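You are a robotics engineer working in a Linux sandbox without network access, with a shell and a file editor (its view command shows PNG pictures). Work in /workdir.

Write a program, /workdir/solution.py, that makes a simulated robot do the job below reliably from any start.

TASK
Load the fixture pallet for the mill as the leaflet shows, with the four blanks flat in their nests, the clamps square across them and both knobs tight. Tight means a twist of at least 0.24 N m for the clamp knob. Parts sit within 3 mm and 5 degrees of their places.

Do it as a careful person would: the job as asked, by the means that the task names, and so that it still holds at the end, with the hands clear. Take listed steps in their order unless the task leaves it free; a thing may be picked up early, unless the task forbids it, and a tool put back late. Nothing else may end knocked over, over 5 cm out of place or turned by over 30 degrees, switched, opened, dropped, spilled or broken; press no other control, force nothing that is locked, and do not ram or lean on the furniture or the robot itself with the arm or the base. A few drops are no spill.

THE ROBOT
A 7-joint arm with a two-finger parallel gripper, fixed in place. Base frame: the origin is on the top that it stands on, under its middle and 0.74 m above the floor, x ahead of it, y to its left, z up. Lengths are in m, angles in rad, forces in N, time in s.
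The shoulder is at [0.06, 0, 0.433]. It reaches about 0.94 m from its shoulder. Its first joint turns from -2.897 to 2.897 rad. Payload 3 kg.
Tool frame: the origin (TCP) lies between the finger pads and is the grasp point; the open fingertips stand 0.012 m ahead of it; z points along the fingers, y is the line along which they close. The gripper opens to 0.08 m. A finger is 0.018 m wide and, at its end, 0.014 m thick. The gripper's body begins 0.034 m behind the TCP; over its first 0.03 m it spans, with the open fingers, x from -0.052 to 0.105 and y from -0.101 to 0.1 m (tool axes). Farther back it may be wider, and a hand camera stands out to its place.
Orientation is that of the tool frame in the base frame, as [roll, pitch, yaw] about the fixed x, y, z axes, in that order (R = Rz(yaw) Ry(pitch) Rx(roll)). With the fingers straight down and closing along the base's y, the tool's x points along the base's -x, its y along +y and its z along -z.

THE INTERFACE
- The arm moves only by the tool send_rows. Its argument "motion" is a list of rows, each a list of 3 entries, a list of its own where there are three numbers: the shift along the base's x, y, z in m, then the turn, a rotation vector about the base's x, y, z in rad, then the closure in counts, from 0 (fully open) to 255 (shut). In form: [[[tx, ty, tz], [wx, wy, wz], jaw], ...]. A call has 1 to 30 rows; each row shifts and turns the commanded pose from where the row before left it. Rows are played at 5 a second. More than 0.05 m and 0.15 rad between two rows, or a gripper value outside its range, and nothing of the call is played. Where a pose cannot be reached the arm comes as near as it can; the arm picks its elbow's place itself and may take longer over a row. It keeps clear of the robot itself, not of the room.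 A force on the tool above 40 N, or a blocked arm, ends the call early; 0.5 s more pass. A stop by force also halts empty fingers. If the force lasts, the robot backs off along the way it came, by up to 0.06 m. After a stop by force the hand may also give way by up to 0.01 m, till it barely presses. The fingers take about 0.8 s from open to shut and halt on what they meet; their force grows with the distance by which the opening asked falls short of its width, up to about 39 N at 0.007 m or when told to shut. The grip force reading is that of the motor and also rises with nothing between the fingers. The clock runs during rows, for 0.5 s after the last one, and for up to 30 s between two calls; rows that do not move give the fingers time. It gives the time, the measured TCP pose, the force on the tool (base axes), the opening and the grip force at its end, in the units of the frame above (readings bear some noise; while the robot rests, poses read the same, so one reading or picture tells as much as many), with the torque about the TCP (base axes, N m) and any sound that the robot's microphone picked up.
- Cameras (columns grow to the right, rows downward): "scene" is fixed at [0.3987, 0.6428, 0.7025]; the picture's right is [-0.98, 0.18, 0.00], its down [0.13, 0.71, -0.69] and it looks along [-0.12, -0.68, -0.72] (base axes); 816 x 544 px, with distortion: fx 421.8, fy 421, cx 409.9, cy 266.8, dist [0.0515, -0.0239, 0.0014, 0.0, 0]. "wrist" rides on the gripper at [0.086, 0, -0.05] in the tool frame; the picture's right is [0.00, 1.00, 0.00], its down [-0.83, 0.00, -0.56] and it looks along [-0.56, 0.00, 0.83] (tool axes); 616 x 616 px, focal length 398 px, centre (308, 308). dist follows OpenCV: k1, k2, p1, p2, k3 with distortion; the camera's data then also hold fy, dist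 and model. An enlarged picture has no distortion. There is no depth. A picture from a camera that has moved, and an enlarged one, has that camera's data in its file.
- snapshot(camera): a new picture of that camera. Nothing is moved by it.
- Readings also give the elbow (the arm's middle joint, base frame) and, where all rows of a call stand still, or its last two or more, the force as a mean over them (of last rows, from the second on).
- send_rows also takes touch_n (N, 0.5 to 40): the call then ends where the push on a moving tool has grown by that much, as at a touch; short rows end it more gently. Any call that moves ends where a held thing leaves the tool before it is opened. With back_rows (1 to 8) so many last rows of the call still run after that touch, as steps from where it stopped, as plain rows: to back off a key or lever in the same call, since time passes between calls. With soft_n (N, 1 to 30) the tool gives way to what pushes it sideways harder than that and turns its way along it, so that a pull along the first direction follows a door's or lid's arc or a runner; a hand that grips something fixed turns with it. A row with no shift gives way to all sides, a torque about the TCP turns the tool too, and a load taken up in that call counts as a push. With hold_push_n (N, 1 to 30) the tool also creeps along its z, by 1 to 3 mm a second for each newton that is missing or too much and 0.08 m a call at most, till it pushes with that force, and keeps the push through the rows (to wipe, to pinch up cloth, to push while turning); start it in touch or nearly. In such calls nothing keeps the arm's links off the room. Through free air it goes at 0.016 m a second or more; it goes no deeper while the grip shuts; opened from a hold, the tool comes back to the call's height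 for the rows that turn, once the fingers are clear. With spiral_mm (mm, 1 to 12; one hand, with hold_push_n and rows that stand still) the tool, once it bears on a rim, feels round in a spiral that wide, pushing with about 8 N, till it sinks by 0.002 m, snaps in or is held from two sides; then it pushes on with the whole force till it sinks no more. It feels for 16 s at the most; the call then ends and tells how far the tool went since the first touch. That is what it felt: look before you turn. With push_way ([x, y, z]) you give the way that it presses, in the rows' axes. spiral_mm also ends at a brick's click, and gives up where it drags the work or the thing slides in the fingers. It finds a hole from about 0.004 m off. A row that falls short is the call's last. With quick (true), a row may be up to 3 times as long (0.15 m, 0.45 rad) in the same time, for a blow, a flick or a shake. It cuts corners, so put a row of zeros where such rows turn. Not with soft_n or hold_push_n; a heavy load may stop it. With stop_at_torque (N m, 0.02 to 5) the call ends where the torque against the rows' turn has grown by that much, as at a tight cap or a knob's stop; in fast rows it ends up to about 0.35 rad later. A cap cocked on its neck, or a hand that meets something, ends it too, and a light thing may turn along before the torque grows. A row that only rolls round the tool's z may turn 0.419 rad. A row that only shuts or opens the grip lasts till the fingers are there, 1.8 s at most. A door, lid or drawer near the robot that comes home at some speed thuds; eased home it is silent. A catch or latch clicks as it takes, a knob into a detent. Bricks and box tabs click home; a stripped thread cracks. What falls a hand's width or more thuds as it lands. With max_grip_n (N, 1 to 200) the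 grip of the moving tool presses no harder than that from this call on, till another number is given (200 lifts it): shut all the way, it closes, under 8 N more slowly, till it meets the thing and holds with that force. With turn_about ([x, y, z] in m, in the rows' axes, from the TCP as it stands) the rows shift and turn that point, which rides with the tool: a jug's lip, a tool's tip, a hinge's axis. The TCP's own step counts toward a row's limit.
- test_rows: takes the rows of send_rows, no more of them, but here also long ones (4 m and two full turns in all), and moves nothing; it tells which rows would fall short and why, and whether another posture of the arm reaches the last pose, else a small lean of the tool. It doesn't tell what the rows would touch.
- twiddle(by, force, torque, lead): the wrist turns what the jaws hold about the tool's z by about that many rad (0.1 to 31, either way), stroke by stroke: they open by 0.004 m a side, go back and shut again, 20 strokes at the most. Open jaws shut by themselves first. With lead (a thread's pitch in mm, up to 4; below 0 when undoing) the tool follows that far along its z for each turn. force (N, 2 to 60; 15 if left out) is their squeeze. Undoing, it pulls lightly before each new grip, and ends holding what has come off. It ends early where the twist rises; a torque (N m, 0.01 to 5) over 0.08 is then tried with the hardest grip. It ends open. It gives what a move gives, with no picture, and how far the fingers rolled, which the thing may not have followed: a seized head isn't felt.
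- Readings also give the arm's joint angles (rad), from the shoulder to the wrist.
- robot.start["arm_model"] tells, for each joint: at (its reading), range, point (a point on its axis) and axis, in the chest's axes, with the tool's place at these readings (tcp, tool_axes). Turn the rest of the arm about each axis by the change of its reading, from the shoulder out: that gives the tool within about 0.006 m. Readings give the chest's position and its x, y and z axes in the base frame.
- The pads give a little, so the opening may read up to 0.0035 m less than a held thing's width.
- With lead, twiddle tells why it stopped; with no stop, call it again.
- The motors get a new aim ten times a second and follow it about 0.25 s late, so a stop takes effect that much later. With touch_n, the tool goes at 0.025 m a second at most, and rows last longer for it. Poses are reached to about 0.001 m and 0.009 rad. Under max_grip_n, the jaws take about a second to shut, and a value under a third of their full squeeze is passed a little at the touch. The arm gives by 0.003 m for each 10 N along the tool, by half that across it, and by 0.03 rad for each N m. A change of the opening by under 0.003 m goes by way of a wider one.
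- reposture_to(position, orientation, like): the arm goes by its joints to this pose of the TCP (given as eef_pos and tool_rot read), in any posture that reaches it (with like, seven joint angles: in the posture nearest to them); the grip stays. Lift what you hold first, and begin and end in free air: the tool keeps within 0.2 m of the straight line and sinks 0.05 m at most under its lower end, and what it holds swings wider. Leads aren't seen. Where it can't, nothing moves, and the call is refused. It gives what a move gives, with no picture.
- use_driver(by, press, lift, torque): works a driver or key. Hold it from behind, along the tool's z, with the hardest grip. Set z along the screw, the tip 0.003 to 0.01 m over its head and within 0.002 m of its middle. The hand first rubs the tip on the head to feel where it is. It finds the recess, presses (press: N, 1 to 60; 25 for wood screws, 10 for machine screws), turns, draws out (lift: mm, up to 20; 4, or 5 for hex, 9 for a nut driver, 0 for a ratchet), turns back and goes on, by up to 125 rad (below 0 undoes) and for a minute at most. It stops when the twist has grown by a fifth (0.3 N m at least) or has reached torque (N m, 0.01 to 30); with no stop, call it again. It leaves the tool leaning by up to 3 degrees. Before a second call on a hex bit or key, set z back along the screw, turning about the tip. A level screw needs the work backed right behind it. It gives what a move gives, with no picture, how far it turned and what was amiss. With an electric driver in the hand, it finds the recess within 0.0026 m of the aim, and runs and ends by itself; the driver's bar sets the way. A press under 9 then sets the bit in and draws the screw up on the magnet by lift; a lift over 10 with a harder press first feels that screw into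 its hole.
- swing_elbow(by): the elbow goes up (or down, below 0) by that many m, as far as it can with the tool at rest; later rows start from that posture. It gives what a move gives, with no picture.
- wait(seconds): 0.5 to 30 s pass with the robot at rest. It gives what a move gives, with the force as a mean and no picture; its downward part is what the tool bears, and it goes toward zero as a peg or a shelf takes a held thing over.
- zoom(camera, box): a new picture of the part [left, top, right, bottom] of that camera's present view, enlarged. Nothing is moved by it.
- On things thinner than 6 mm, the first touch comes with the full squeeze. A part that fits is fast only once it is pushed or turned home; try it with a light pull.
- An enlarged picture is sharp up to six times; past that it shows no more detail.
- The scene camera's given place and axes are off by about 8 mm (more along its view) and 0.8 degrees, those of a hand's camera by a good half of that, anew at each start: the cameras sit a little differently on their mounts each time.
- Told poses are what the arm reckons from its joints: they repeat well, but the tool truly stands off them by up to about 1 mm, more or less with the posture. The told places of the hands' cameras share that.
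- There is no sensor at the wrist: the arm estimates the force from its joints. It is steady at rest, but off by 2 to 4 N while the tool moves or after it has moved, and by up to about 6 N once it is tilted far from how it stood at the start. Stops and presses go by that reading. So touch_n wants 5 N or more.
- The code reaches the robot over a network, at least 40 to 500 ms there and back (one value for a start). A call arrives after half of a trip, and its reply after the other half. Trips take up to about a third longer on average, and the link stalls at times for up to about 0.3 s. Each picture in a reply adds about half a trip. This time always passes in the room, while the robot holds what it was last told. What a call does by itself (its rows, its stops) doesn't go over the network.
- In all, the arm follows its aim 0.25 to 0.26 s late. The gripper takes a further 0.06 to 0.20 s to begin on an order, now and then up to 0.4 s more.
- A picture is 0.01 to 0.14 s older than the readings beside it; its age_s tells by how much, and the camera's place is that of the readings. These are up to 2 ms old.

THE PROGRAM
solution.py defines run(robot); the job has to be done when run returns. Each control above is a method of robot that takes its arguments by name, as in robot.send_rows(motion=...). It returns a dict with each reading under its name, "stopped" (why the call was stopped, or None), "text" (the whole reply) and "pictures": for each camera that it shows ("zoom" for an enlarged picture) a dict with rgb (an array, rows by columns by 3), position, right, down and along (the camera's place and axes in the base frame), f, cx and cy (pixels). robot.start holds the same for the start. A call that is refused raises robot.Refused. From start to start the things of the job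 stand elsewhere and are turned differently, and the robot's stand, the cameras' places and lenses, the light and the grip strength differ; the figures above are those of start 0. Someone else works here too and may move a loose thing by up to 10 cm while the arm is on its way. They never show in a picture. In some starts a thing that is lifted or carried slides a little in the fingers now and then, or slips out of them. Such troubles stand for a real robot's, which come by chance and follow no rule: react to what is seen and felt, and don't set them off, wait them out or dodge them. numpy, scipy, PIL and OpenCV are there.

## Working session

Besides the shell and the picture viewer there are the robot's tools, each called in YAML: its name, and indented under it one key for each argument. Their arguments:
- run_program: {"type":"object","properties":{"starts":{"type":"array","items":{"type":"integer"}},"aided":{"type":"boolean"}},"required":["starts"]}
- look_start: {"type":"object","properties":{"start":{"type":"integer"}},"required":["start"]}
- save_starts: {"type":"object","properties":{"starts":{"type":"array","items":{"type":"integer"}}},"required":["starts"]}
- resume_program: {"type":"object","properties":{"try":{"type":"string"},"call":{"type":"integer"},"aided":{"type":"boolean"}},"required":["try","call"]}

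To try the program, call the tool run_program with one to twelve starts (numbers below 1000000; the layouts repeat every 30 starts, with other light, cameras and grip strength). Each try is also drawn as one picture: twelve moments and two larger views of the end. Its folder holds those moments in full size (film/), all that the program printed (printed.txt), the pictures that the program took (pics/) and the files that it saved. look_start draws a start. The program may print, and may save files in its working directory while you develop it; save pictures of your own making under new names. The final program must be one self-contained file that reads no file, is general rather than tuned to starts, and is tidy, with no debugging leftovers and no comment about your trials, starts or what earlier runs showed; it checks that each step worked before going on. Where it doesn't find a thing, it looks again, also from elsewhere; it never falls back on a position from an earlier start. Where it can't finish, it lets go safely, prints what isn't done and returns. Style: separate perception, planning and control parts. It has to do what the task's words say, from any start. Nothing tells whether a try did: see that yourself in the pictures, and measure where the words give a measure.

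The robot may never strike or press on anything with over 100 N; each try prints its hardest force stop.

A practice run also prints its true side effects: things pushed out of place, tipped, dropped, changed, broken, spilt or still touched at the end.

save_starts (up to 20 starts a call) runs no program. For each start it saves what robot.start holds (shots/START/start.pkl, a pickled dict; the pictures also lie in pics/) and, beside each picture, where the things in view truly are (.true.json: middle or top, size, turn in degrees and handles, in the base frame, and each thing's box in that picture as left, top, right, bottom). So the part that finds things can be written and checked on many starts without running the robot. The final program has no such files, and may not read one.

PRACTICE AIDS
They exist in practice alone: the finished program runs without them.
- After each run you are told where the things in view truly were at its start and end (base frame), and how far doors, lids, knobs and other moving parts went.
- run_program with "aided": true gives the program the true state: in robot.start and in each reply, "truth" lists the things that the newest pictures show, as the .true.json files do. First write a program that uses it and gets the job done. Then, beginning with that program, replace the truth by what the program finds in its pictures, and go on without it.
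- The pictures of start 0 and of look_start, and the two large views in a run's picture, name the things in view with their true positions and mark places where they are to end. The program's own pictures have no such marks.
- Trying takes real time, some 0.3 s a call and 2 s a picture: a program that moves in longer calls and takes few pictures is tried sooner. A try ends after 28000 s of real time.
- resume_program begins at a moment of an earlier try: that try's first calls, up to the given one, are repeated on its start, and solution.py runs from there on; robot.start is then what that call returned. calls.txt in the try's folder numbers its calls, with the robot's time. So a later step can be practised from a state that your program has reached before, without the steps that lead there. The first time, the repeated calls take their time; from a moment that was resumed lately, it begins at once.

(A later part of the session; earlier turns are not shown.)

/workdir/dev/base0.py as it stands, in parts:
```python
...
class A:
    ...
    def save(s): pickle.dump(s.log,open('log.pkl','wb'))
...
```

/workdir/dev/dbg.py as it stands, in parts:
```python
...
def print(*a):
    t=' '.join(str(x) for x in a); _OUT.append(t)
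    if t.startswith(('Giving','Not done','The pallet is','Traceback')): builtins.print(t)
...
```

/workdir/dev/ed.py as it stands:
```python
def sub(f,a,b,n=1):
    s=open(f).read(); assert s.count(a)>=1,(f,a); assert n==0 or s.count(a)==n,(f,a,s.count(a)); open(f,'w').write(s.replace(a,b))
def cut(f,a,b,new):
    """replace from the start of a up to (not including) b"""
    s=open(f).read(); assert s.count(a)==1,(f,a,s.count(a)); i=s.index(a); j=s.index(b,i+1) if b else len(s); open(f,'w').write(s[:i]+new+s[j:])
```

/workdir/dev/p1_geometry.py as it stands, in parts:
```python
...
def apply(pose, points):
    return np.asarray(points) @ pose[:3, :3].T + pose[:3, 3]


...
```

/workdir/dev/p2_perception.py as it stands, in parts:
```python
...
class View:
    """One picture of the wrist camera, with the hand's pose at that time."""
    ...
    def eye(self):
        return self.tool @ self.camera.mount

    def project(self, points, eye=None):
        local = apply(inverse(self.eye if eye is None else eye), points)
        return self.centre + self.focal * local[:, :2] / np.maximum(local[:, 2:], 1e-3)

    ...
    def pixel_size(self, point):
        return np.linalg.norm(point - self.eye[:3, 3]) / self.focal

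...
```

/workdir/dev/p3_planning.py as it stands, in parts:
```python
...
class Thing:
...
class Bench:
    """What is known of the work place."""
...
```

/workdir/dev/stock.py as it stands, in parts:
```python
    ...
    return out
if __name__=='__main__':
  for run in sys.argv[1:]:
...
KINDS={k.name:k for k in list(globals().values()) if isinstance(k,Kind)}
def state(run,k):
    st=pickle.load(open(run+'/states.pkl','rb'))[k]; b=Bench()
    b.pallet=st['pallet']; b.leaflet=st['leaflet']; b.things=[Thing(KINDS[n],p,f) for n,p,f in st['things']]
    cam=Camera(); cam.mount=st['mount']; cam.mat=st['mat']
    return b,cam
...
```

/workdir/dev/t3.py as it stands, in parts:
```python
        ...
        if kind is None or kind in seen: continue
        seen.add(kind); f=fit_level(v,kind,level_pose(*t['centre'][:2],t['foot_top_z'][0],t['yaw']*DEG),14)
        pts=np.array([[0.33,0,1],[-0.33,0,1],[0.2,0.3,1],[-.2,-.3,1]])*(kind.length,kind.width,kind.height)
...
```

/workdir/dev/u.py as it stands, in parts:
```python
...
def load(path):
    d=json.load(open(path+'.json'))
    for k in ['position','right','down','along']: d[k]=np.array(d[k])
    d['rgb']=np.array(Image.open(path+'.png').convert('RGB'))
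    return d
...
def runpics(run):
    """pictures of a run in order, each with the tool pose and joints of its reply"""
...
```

run_program:
  starts: [7]
  aided: true

```text
start 7: the program ran to its end; ended at 1457 s after 752 calls; force stops 0; side effects: none; picture: runs/016_start7/film.png
truly, at the start (base frame, m): nest bar middle [0.436, -0.027, 0.009], turned -47.0 degrees; nest bar middle [0.368, -0.041, 0.009], turned 139.0 degrees; bar blank middle [0.654, 0.475, 0.018], turned -144.0 degrees; bar blank middle [0.691, 0.423, 0.018], turned -144.0 degrees; bar blank middle [0.729, 0.371, 0.018], turned -144.0 degrees; bar blank middle [0.766, 0.32, 0.018], turned -144.0 degrees; dowel pin middle [0.561, 0.324, 0.019], turned -144.0 degrees; dowel pin middle [0.528, 0.3, 0.019], turned -144.0 degrees; dowel pin middle [0.496, 0.276, 0.019], turned -144.0 degrees; dowel pin middle [0.464, 0.253, 0.019], turned -144.0 degrees; setting post middle [0.434, 0.218, 0.019], turned -130.0 degrees; bridge clamp middle [0.245, 0.098, 0.007], turned -148.0 degrees; thrust collar middle [0.388, 0.183, 0.005], turned -142.0 degrees; bridge clamp middle [0.244, -0.078, 0.007], turned -147.0 degrees; thrust collar middle [0.387, 0.254, 0.005], turned -115.0 degrees; clamp knob middle [0.426, -0.203, 0.011], turned -109.0 degrees
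truly, at the end (base frame, m): nest bar middle [0.521, 0.185, 0.029], turned 45.0 degrees; nest bar middle [0.623, 0.083, 0.029], turned -135.0 degrees; bar blank middle [0.503, 0.064, 0.038], turned 135.0 degrees; bar blank middle [0.544, 0.106, 0.038], turned 135.0 degrees; bar blank middle [0.646, 0.223, 0.041], turned 158.0 degrees; bar blank middle [0.6, 0.163, 0.038], turned 135.0 degrees; dowel pin middle [0.612, 0.277, 0.02], turned -144.0 degrees; dowel pin middle [0.715, 0.175, 0.02], turned -168.0 degrees; setting post middle [0.572, 0.134, 0.031], turned -145.0 degrees; bridge clamp middle [0.505, 0.156, 0.051], turned 96.0 degrees; bridge clamp middle [0.524, 0.085, 0.051], turned -135.0 degrees; thrust collar middle [0.621, 0.183, 0.047], turned -132.0 degrees; clamp knob middle [0.621, 0.183, 0.086], turned -63.0 degrees; clamp knob middle [0.524, 0.085, 0.086], turned -102.0 degrees; pegboard tray middle [0.709, 0.399, 0.01], turned -144.0 degrees; dowel stand middle [0.512, 0.288, 0.007], turned -144.0 degrees
Not done: 1 x blank, 1 x bridge clamp, 2 x thrust collar, 2 x clamp knob.
```

```bash
cd /workdir; cat runs/015_start1/printed.txt | head -5; ls runs/015_start1/pics | wc -l; grep -E "^==|DROP|Setback" runs/016_start7/dbg.txt | cut -c1-100 | tail -48 | paste -sd'|' | sed 's/call [0-9]* cpu [0-9]*//g' | cut -c1-2500
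cat > dev/dd.py <<'P'
from stock import *
TN={'dowel pin':'dowel pin','nest bar':'nest bar','setting post':'setting post','blank':'bar blank','bridge clamp':'bridge clamp','thrust collar':'thrust collar','clamp knob':'clamp knob'}
def load_drops(runs):
    """each drop with its views, bench and the truth of the dropped thing"""
    out=[]
    for run in runs:
        if not os.path.exists(run+'/drops.pkl'): continue
        _,cam=state(run,0); P=runpics(run); seen=[]
        for i,d in enumerate(pickle.load(open(run+'/drops.pkl','rb'))):
            b=Bench(); b.pallet=d['pallet']; b.leaflet=d['leaflet']; b.things=[Thing(KINDS[n],p,f) for n,p,f in d['things']]
            V=[]
            for n in d['views']:
                p=P[n]; T=np.eye(4);T[:3,:3]=p['R'];T[:3,3]=p['p']; V.append(View(cam,p,T,p['w']))
            kind=KINDS[d['kind']]
            known=[apply(t.pose,(0,0,kind.height/2)) for t in b.things if t.kind is kind]
            T=[t for tr in d['truth'] for t in (tr['things'] if isinstance(tr,dict) else tr) if t['name']==TN[d['kind']] and all(np.linalg.norm(np.array(t['centre'])-k)>0.005 for k in known)]
            new=[t for t in T if all(np.linalg.norm(np.array(t['centre'])-k)>0.003 for k in seen)] or T
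            t=min(new,key=lambda t: np.linalg.norm((np.array(t['centre'])-d['last'][:3,3])[:2]),default=None)
            if t: seen.append(np.array(t['centre']))
            d.update(id=run.split('/')[-1].replace('_start','.')+'.%d'%i,V=V,bench=b,K=kind,true=t,alltrue=T); out.append(d)
    return out
def crop(v,p,r,S):
    u,w=v.project(np.array([p]))[0]; h=r/v.pixel_size(np.array(p)); k=S/2/h; M=np.array([[k,0,-k*(u-h)],[0,k,-k*(w-h)]])
    return cv2.warpAffine(((v.rgb/255.)**0.8*255).astype(np.uint8),M,(S,S),flags=cv2.INTER_CUBIC),M
def sheet(ims,cols,out):
    while len(ims)%cols: ims.append(ims[0]*0)
    Image.fromarray(np.vstack([np.hstack(ims[i:i+cols]) for i in range(0,len(ims),cols)])).save(out)
def brief(d):
    t=d['true']
    return '%s %s %s '%(d['id'],d['kind'].split()[-1],d['phase'])+('z%.0f tilt %.0f moved %.0f'%(t['centre'][2]*1000,t['tilt'],np.linalg.norm((np.array(t['centre'])-d['last'][:3,3])[:2])*1000) if t else 'NOT IN VIEW')
def trivial(d):
    t=d['true']; return t and t['tilt']%180<2 and t['foot_top_z'][0]<0.001
if __name__=='__main__':
    D=load_drops(sys.argv[1:]); ims=[]
    print(len(D),'drops; flat on the mat:',[d['kind'].split()[-1] for d in D if trivial(d)])
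    for d in D:
        if trivial(d): continue
        print(brief(d),len(d['V']))
        p=d['true']['centre'] if d['true'] else d['last'][:3,3]*(1,1,0)
        im,_=crop(d['V'][-1],p,max(0.045,d['K'].length*0.65) if d['true'] else 0.15,220); cv2.putText(im,d['id'],(3,15),0,0.5,(255,255,0),1); ims.append(im)
    sheet(ims,6,'/workdir/m0.png')
P
cd dev; python3 dd.py ../runs/016_start7
```

```text
26
== 0 dowel pin 130.0 72.5 |== 1 dowel pin -130.0 72.5 |== 2 dowel pin 130.0 -72.5 |== 3 dowel pin -130.0 -72.5 |== 4 nest bar 0 72.5 |== 5 nest bar 0 -72.5 |== 6 setting post 0 0 |== 7 blank -98.0 0 |DROP blank travel 3|Setback: the blank is not in the fingers|DROP blank travel 22|Setback: the blank is not in the fingers|== 8 blank -40.0 0 |== 9 blank 40.0 0 |DROP blank travel 18|Setback: the blank is not in the fingers|== 10 blank 98.0 0 |Setback: no loose blank was found|== 11 bridge clamp 69.0 0 |DROP bridge clamp travel 7|Setback: the bridge clamp is not in the fingers|DROP bridge clamp travel 16|Setback: the arm was stopped on its way: dropped|Setback: the bridge clamp is not in the fingers|Setback: the bridge clamp does not go into its place|== 12 bridge clamp -69.0 0 |== 13 thrust collar 69.0 0 |DROP thrust collar entry 2|Setback: the thrust collar is not in the fingers|DROP thrust collar travel 12|Setback: the thrust collar is not in the fingers|Setback: no loose thrust collar was found|== 14 thrust collar -69.0 0 |Setback: no loose thrust collar was found|== 15 clamp knob 69.0 0 |DROP clamp knob entry 0|Setback: the clamp knob is not in the fingers|DROP clamp knob travel 0|Setback: the clamp knob is not in the fingers|Setback: something is in the way of the clamp knob|Setback: something is in the way of the clamp knob|== 16 clamp knob -69.0 0 |DROP clamp knob travel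 19|Setback: the clamp knob is not in the fingers|Setback: no loose clamp knob was found
9 drops; flat on the mat: ['blank', 'clamp']
016.7.0 blank travel z18 tilt 0 moved 6 3
016.7.2 blank travel z41 tilt 3 moved 60 3
016.7.4 collar entry z47 tilt 10 moved 2 3
016.7.5 collar travel z25 tilt 0 moved 69 3
016.7.6 knob entry z86 tilt 0 moved 1 3
016.7.7 knob travel z86 tilt 0 moved 440 3
016.7.8 knob travel z86 tilt 0 moved 138 3
```

run_program:
  starts: [1,4,8,9,10]
  aided: true

```text
start 1: the program ran to its end; ended at 1740 s after 934 calls; force stops 0; side effects: none; picture: runs/017_start1/film.png
truly, at the start (base frame, m): nest bar middle [0.375, 0.034, 0.009], turned -40.0 degrees; nest bar middle [0.388, -0.056, 0.009], turned 135.0 degrees; bar blank middle [0.655, 0.487, 0.018], turned -138.0 degrees; bar blank middle [0.698, 0.44, 0.018], turned -138.0 degrees; bar blank middle [0.741, 0.393, 0.018], turned -138.0 degrees; bar blank middle [0.784, 0.346, 0.018], turned -138.0 degrees; dowel pin middle [0.559, 0.37, 0.019], turned -117.0 degrees; dowel pin middle [0.541, 0.334, 0.019], turned -117.0 degrees; dowel pin middle [0.522, 0.298, 0.019], turned -117.0 degrees; dowel pin middle [0.504, 0.263, 0.019], turned -117.0 degrees; setting post middle [0.436, 0.248, 0.019], turned -161.0 degrees; bridge clamp middle [0.186, 0.051, 0.007], turned -105.0 degrees; thrust collar middle [0.375, 0.182, 0.005], turned -139.0 degrees; bridge clamp middle [0.233, -0.017, 0.007], turned -139.0 degrees; thrust collar middle [0.429, 0.187, 0.005], turned -153.0 degrees; clamp knob middle [0.342, -0.116, 0.011], turned -173.0 degrees
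truly, at the end (base frame, m): nest bar middle [0.456, -0.304, 0.009], turned 0.0 degrees; nest bar middle [0.625, 0.082, 0.029], turned -135.0 degrees; bar blank middle [0.501, 0.067, 0.033], turned 135.0 degrees; bar blank middle [0.543, 0.108, 0.033], turned 135.0 degrees; bar blank middle [0.599, 0.163, 0.033], turned 136.0 degrees; bar blank middle [0.643, 0.204, 0.033], turned 135.0 degrees; dowel pin middle [0.548, 0.228, 0.034], turned -135.0 degrees; dowel pin middle [0.716, 0.175, 0.02], turned 171.0 degrees; dowel pin middle [0.613, 0.277, 0.02], turned -120.0 degrees; dowel pin middle [0.429, 0.093, 0.02], turned -135.0 degrees; setting post middle [0.573, 0.134, 0.031], turned -176.0 degrees; bridge clamp middle [0.186, 0.051, 0.007], turned -105.0 degrees; thrust collar middle [0.622, 0.183, 0.058], turned -138.0 degrees; bridge clamp middle [0.621, 0.183, 0.046], turned 45.0 degrees; thrust collar middle [0.54, 0.17, 0.025], turned -119.0 degrees; clamp knob middle [0.621, 0.183, 0.108], turned -129.0 degrees
Not done: 1 x dowel pin, 1 x nest bar, 1 x blank, 2 x bridge clamp, 2 x thrust collar, 2 x clamp knob.

start 4: the program ran to its end; ended at 786 s after 455 calls; force stops 0; side effects: none; picture: runs/017_start4/film.png
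truly, at the start (base frame, m): nest bar middle [0.421, -0.006, 0.009], turned -41.0 degrees; nest bar middle [0.387, -0.062, 0.009], turned 138.0 degrees; bar blank middle [0.71, 0.414, 0.018], turned -140.0 degrees; bar blank middle [0.751, 0.365, 0.018], turned -140.0 degrees; bar blank middle [0.792, 0.317, 0.018], turned -140.0 degrees; bar blank middle [0.834, 0.268, 0.018], turned -140.0 degrees; dowel pin middle [0.527, 0.371, 0.019], turned -122.0 degrees; dowel pin middle [0.506, 0.337, 0.019], turned -122.0 degrees; dowel pin middle [0.484, 0.303, 0.019], turned -122.0 degrees; dowel pin middle [0.463, 0.27, 0.019], turned -122.0 degrees; setting post middle [0.417, 0.245, 0.019], turned -149.0 degrees; bridge clamp middle [0.195, -0.009, 0.007], turned -131.0 degrees; thrust collar middle [0.4, 0.198, 0.005], turned -118.0 degrees; bridge clamp middle [0.274, -0.062, 0.007], turned -117.0 degrees; thrust collar middle [0.333, 0.198, 0.005], turned -127.0 degrees; clamp knob middle [0.336, -0.107, 0.011], turned -161.0 degrees
truly, at the end (base frame, m): nest bar middle [0.521, 0.186, 0.029], turned 45.0 degrees; nest bar middle [0.624, 0.083, 0.029], turned -135.0 degrees; bar blank middle [0.599, 0.163, 0.048], turned 134.0 degrees; bar blank middle [0.662, 0.23, 0.032], turned 172.0 degrees; bar blank middle [0.622, 0.137, 0.038], turned 159.0 degrees; bar blank middle [0.545, 0.106, 0.038], turned 135.0 degrees; dowel pin middle [0.613, 0.277, 0.02], turned -135.0 degrees; dowel pin middle [0.43, 0.094, 0.02], turned -147.0 degrees; dowel pin middle [0.716, 0.175, 0.02], turned -146.0 degrees; setting post middle [0.451, 0.08, 0.032], turned -43.0 degrees; bridge clamp middle [0.195, -0.009, 0.007], turned -131.0 degrees; thrust collar middle [0.4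, 0.198, 0.005], turned -118.0 degrees; bridge clamp middle [0.274, -0.062, 0.007], turned -117.0 degrees; thrust collar middle [0.333, 0.198, 0.005], turned -127.0 degrees; clamp knob middle [0.336, -0.107, 0.011], turned -161.0 degrees; clamp knob middle [0.388, -0.154, 0.011], turned -152.0 degrees
Not done: 1 x setting post, 3 x blank, 2 x bridge clamp, 2 x thrust collar, 2 x clamp knob.

start 8: the program ran to its end; ended at 1026 s after 531 calls; force stops 0; side effects: none; picture: runs/017_start8/film.png
truly, at the start (base frame, m): nest bar middle [0.38, 0.031, 0.009], turned -49.0 degrees; nest bar middle [0.428, -0.092, 0.009], turned 135.0 degrees; bar blank middle [0.659, 0.478, 0.018], turned -131.0 degrees; bar blank middle [0.707, 0.436, 0.018], turned -131.0 degrees; bar blank middle [0.756, 0.395, 0.018], turned -131.0 degrees; bar blank middle [0.804, 0.353, 0.018], turned -131.0 degrees; dowel pin middle [0.476, 0.341, 0.019], turned -129.0 degrees; dowel pin middle [0.451, 0.31, 0.019], turned -129.0 degrees; dowel pin middle [0.426, 0.279, 0.019], turned -129.0 degrees; dowel pin middle [0.401, 0.248, 0.019], turned -129.0 degrees; setting post middle [0.44, 0.215, 0.019], turned -161.0 degrees; bridge clamp middle [0.269, 0.028, 0.007], turned -130.0 degrees; thrust collar middle [0.38, 0.202, 0.005], turned -133.0 degrees; bridge clamp middle [0.283, -0.062, 0.007], turned -124.0 degrees; thrust collar middle [0.407, 0.164, 0.005], turned -152.0 degrees; clamp knob middle [0.354, -0.099, 0.011], turned -144.0 degrees
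truly, at the end (base frame, m): nest bar middle [0.521, 0.186, 0.029], turned 45.0 degrees; nest bar middle [0.625, 0.083, 0.029], turned -135.0 degrees; bar blank middle [0.503, 0.065, 0.038], turned 135.0 degrees; bar blank middle [0.544, 0.107, 0.038], turned 135.0 degrees; bar blank middle [0.601, 0.163, 0.038], turned 135.0 degrees; bar blank middle [0.642, 0.205, 0.038], turned 135.0 degrees; dowel pin middle [0.716, 0.175, 0.02], turned -147.0 degrees; dowel pin middle [0.614, 0.278, 0.02], turned -135.0 degrees; setting post middle [0.573, 0.135, 0.031], turned -147.0 degrees; bridge clamp middle [0.525, 0.086, 0.051], turned -135.0 degrees; thrust collar middle [0.622, 0.184, 0.063], turned -178.0 degrees; bridge clamp middle [0.621, 0.182, 0.051], turned -135.0 degrees; thrust collar middle [0.525, 0.086, 0.063], turned -65.0 degrees; clamp knob middle [0.622, 0.183, 0.079], turned -71.0 degrees; clamp knob middle [0.498, 0.024, 0.034], turned -160.0 degrees; pegboard tray middle [0.73, 0.417, 0.01], turned -131.0 degrees
Not done: 1 x clamp knob.

start 9: the program ran to its end; ended at 787 s after 448 calls; force stops 0; side effects: none; picture: runs/017_start9/film.png
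truly, at the start (base frame, m): nest bar middle [0.411, -0.002, 0.009], turned -47.0 degrees; nest bar middle [0.38, -0.045, 0.009], turned 133.0 degrees; bar blank middle [0.729, 0.425, 0.018], turned -145.0 degrees; bar blank middle [0.765, 0.372, 0.018], turned -145.0 degrees; bar blank middle [0.802, 0.32, 0.018], turned -145.0 degrees; bar blank middle [0.838, 0.267, 0.018], turned -145.0 degrees; dowel pin middle [0.574, 0.332, 0.019], turned -138.0 degrees; dowel pin middle [0.544, 0.305, 0.019], turned -138.0 degrees; dowel pin middle [0.515, 0.278, 0.019], turned -138.0 degrees; dowel pin middle [0.485, 0.251, 0.019], turned -138.0 degrees; setting post middle [0.453, 0.214, 0.019], turned -139.0 degrees; bridge clamp middle [0.236, 0.081, 0.007], turned -121.0 degrees; thrust collar middle [0.411, 0.271, 0.005], turned -110.0 degrees; bridge clamp middle [0.236, -0.087, 0.007], turned -147.0 degrees; thrust collar middle [0.372, 0.14, 0.005], turned -134.0 degrees; clamp knob middle [0.325, -0.138, 0.011], turned -115.0 degrees
truly, at the end (base frame, m): nest bar middle [0.428, 0.033, 0.028], turned -22.0 degrees; nest bar middle [0.327, 0.139, 0.014], turned 43.0 degrees; bar blank middle [0.505, 0.067, 0.026], turned 138.0 degrees; bar blank middle [0.507, 0.066, 0.038], turned 142.0 degrees; bar blank middle [0.545, 0.106, 0.026], turned 135.0 degrees; bar blank middle [0.545, 0.107, 0.038], turned 135.0 degrees; dowel pin middle [0.716, 0.175, 0.02], turned -150.0 degrees; dowel pin middle [0.43, 0.093, 0.02], turned -149.0 degrees; dowel pin middle [0.613, 0.278, 0.02], turned -135.0 degrees; setting post middle [0.573, 0.135, 0.031], turned -154.0 degrees; bridge clamp middle [0.226, 0.095, 0.007], turned -147.0 degrees; thrust collar middle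 [0.411, 0.271, 0.005], turned -110.0 degrees; bridge clamp middle [0.236, -0.087, 0.007], turned -147.0 degrees; thrust collar middle [0.372, 0.14, 0.005], turned -134.0 degrees; clamp knob middle [0.325, -0.138, 0.011], turned -115.0 degrees; clamp knob middle [0.389, -0.205, 0.011], turned -155.0 degrees
Not done: 2 x nest bar, 3 x blank, 2 x bridge clamp, 2 x thrust collar, 2 x clamp knob.

start 10: the program ran to its end; ended at 501 s after 324 calls; force stops 0; side effects: none; picture: runs/017_start10/film.png
truly, at the start (base frame, m): nest bar middle [0.382, 0.037, 0.009], turned -43.0 degrees; nest bar middle [0.431, -0.104, 0.009], turned 140.0 degrees; bar blank middle [0.65, 0.455, 0.018], turned -132.0 degrees; bar blank middle [0.697, 0.413, 0.018], turned -132.0 degrees; bar blank middle [0.745, 0.371, 0.018], turned -132.0 degrees; bar blank middle [0.793, 0.328, 0.018], turned -132.0 degrees; dowel pin middle [0.543, 0.375, 0.019], turned -120.0 degrees; dowel pin middle [0.523, 0.341, 0.019], turned -120.0 degrees; dowel pin middle [0.503, 0.306, 0.019], turned -120.0 degrees; dowel pin middle [0.483, 0.271, 0.019], turned -120.0 degrees; setting post middle [0.438, 0.196, 0.019], turned -128.0 degrees; bridge clamp middle [0.191, 0.099, 0.007], turned -116.0 degrees; thrust collar middle [0.38, 0.202, 0.005], turned -131.0 degrees; bridge clamp middle [0.294, 0.016, 0.007], turned -137.0 degrees; thrust collar middle [0.354, 0.153, 0.005], turned -141.0 degrees; clamp knob middle [0.27, -0.097, 0.011], turned -130.0 degrees
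truly, at the end (base frame, m): nest bar middle [0.419, 0.058, 0.03], turned -13.0 degrees; nest bar middle [0.521, 0.185, 0.029], turned 45.0 degrees; bar blank middle [0.65, 0.455, 0.018], turned -132.0 degrees; bar blank middle [0.697, 0.413, 0.018], turned -132.0 degrees; bar blank middle [0.745, 0.371, 0.018], turned -132.0 degrees; bar blank middle [0.793, 0.328, 0.018], turned -132.0 degrees; dowel pin middle [0.716, 0.175, 0.02], turned -165.0 degrees; dowel pin middle [0.658, 0.225, 0.034], turned -151.0 degrees; dowel pin middle [0.613, 0.277, 0.02], turned -124.0 degrees; setting post middle [0.594, 0.062, 0.032], turned -142.0 degrees; bridge clamp middle [0.191, 0.099, 0.007], turned -116.0 degrees; thrust collar middle [0.38, 0.202, 0.005], turned -131.0 degrees; bridge clamp middle [0.294, 0.016, 0.007], turned -137.0 degrees; thrust collar middle [0.354, 0.153, 0.005], turned -141.0 degrees; clamp knob middle [0.27, -0.097, 0.011], turned -130.0 degrees; clamp knob middle [0.322, -0.135, 0.011], turned -152.0 degrees
Not done: 1 x dowel pin, 1 x nest bar, 1 x setting post, 4 x blank, 2 x bridge clamp, 2 x thrust collar, 2 x clamp knob.
```

```bash
cd /workdir/dev; python3 - <<'P'
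from ed import *
sub('dd.py',"            t=min(new,key=lambda t: np.linalg.norm((np.array(t['centre'])-d['last'][:3,3])[:2]),default=None)\n","            t=min(new,key=lambda t: np.linalg.norm((np.array(t['centre'])-d['last'][:3,3])[:2]),default=None)\n            t2=min(T,key=lambda t: np.linalg.norm((np.array(t['centre'])-d['last'][:3,3])[:2]),default=None)\n            if t2 and np.linalg.norm((np.array(t2['centre'])-d['last'][:3,3])[:2])<0.02: t=t2\n")
sub('dd.py',"        print(brief(d),len(d['V']))","        print(brief(d)+' v%d'%len(d['V']),end=' | ')")
sub('dd.py',"sheet(ims,6,","sheet(ims,7,"); sub('dd.py',"0.15,220)","0.15,200)")
P
python3 dd.py ../runs/016_start7 ../runs/017_*
```

```text
41 drops; flat on the mat: ['blank', 'clamp', 'post', 'clamp', 'clamp', 'collar']
016.7.0 blank travel z18 tilt 0 moved 6 v3 | 016.7.2 blank travel z41 tilt 3 moved 60 v3 | 016.7.4 collar entry z47 tilt 10 moved 2 v3 | 016.7.5 collar travel z47 tilt 10 moved 5 v3 | 016.7.6 knob entry z86 tilt 0 moved 1 v3 | 016.7.7 knob travel z86 tilt 0 moved 440 v3 | 016.7.8 knob travel z86 tilt 0 moved 138 v3 | 017.1.0 clamp travel z46 tilt 5 moved 1 v3 | 017.1.1 collar entry z58 tilt 5 moved 0 v3 | 017.1.2 collar travel z58 tilt 5 moved 7 v3 | 017.1.3 knob entry NOT IN VIEW v3 | 017.1.4 knob entry z108 tilt 0 moved 1 v3 | 017.10.0 pin entry z20 tilt 0 moved 0 v3 | 017.10.1 pin travel z19 tilt 0 moved 42 v3 | 017.10.2 pin travel z19 tilt 0 moved 2 v3 | 017.10.3 pin travel z34 tilt 0 moved 49 v3 | 017.10.4 bar travel z30 tilt 101 moved 81 v3 | 017.10.5 bar entry z29 tilt 0 moved 1 v3 | 017.10.6 post travel z32 tilt 90 moved 80 v3 | 017.4.0 bar entry z29 tilt 0 moved 1 v3 | 017.4.2 blank travel z18 tilt 0 moved 82 v3 | 017.4.3 blank lift z18 tilt 0 moved 6 v3 | 017.4.4 blank travel z38 tilt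 171 moved 50 v3 | 017.4.5 blank entry z38 tilt 0 moved 1 v3 | 017.4.6 blank travel z48 tilt 7 moved 2 v3 | 017.4.7 blank travel z32 tilt 15 moved 63 v3 | 017.8.0 clamp travel z51 tilt 0 moved 1 v3 | 017.8.4 knob travel NOT IN VIEW v3 | 017.8.5 knob travel NOT IN VIEW v3 | 017.8.6 knob travel NOT IN VIEW v3 | 017.9.0 bar travel z28 tilt 8 moved 58 v3 | 017.9.1 bar travel z46 tilt 8 moved 73 v3 | 017.9.2 blank entry z26 tilt 0 moved 2 v3 | 017.9.3 blank entry z26 tilt 0 moved 3 v3 | 017.9.4 blank entry z26 tilt 0 moved 0 v3 | 
```

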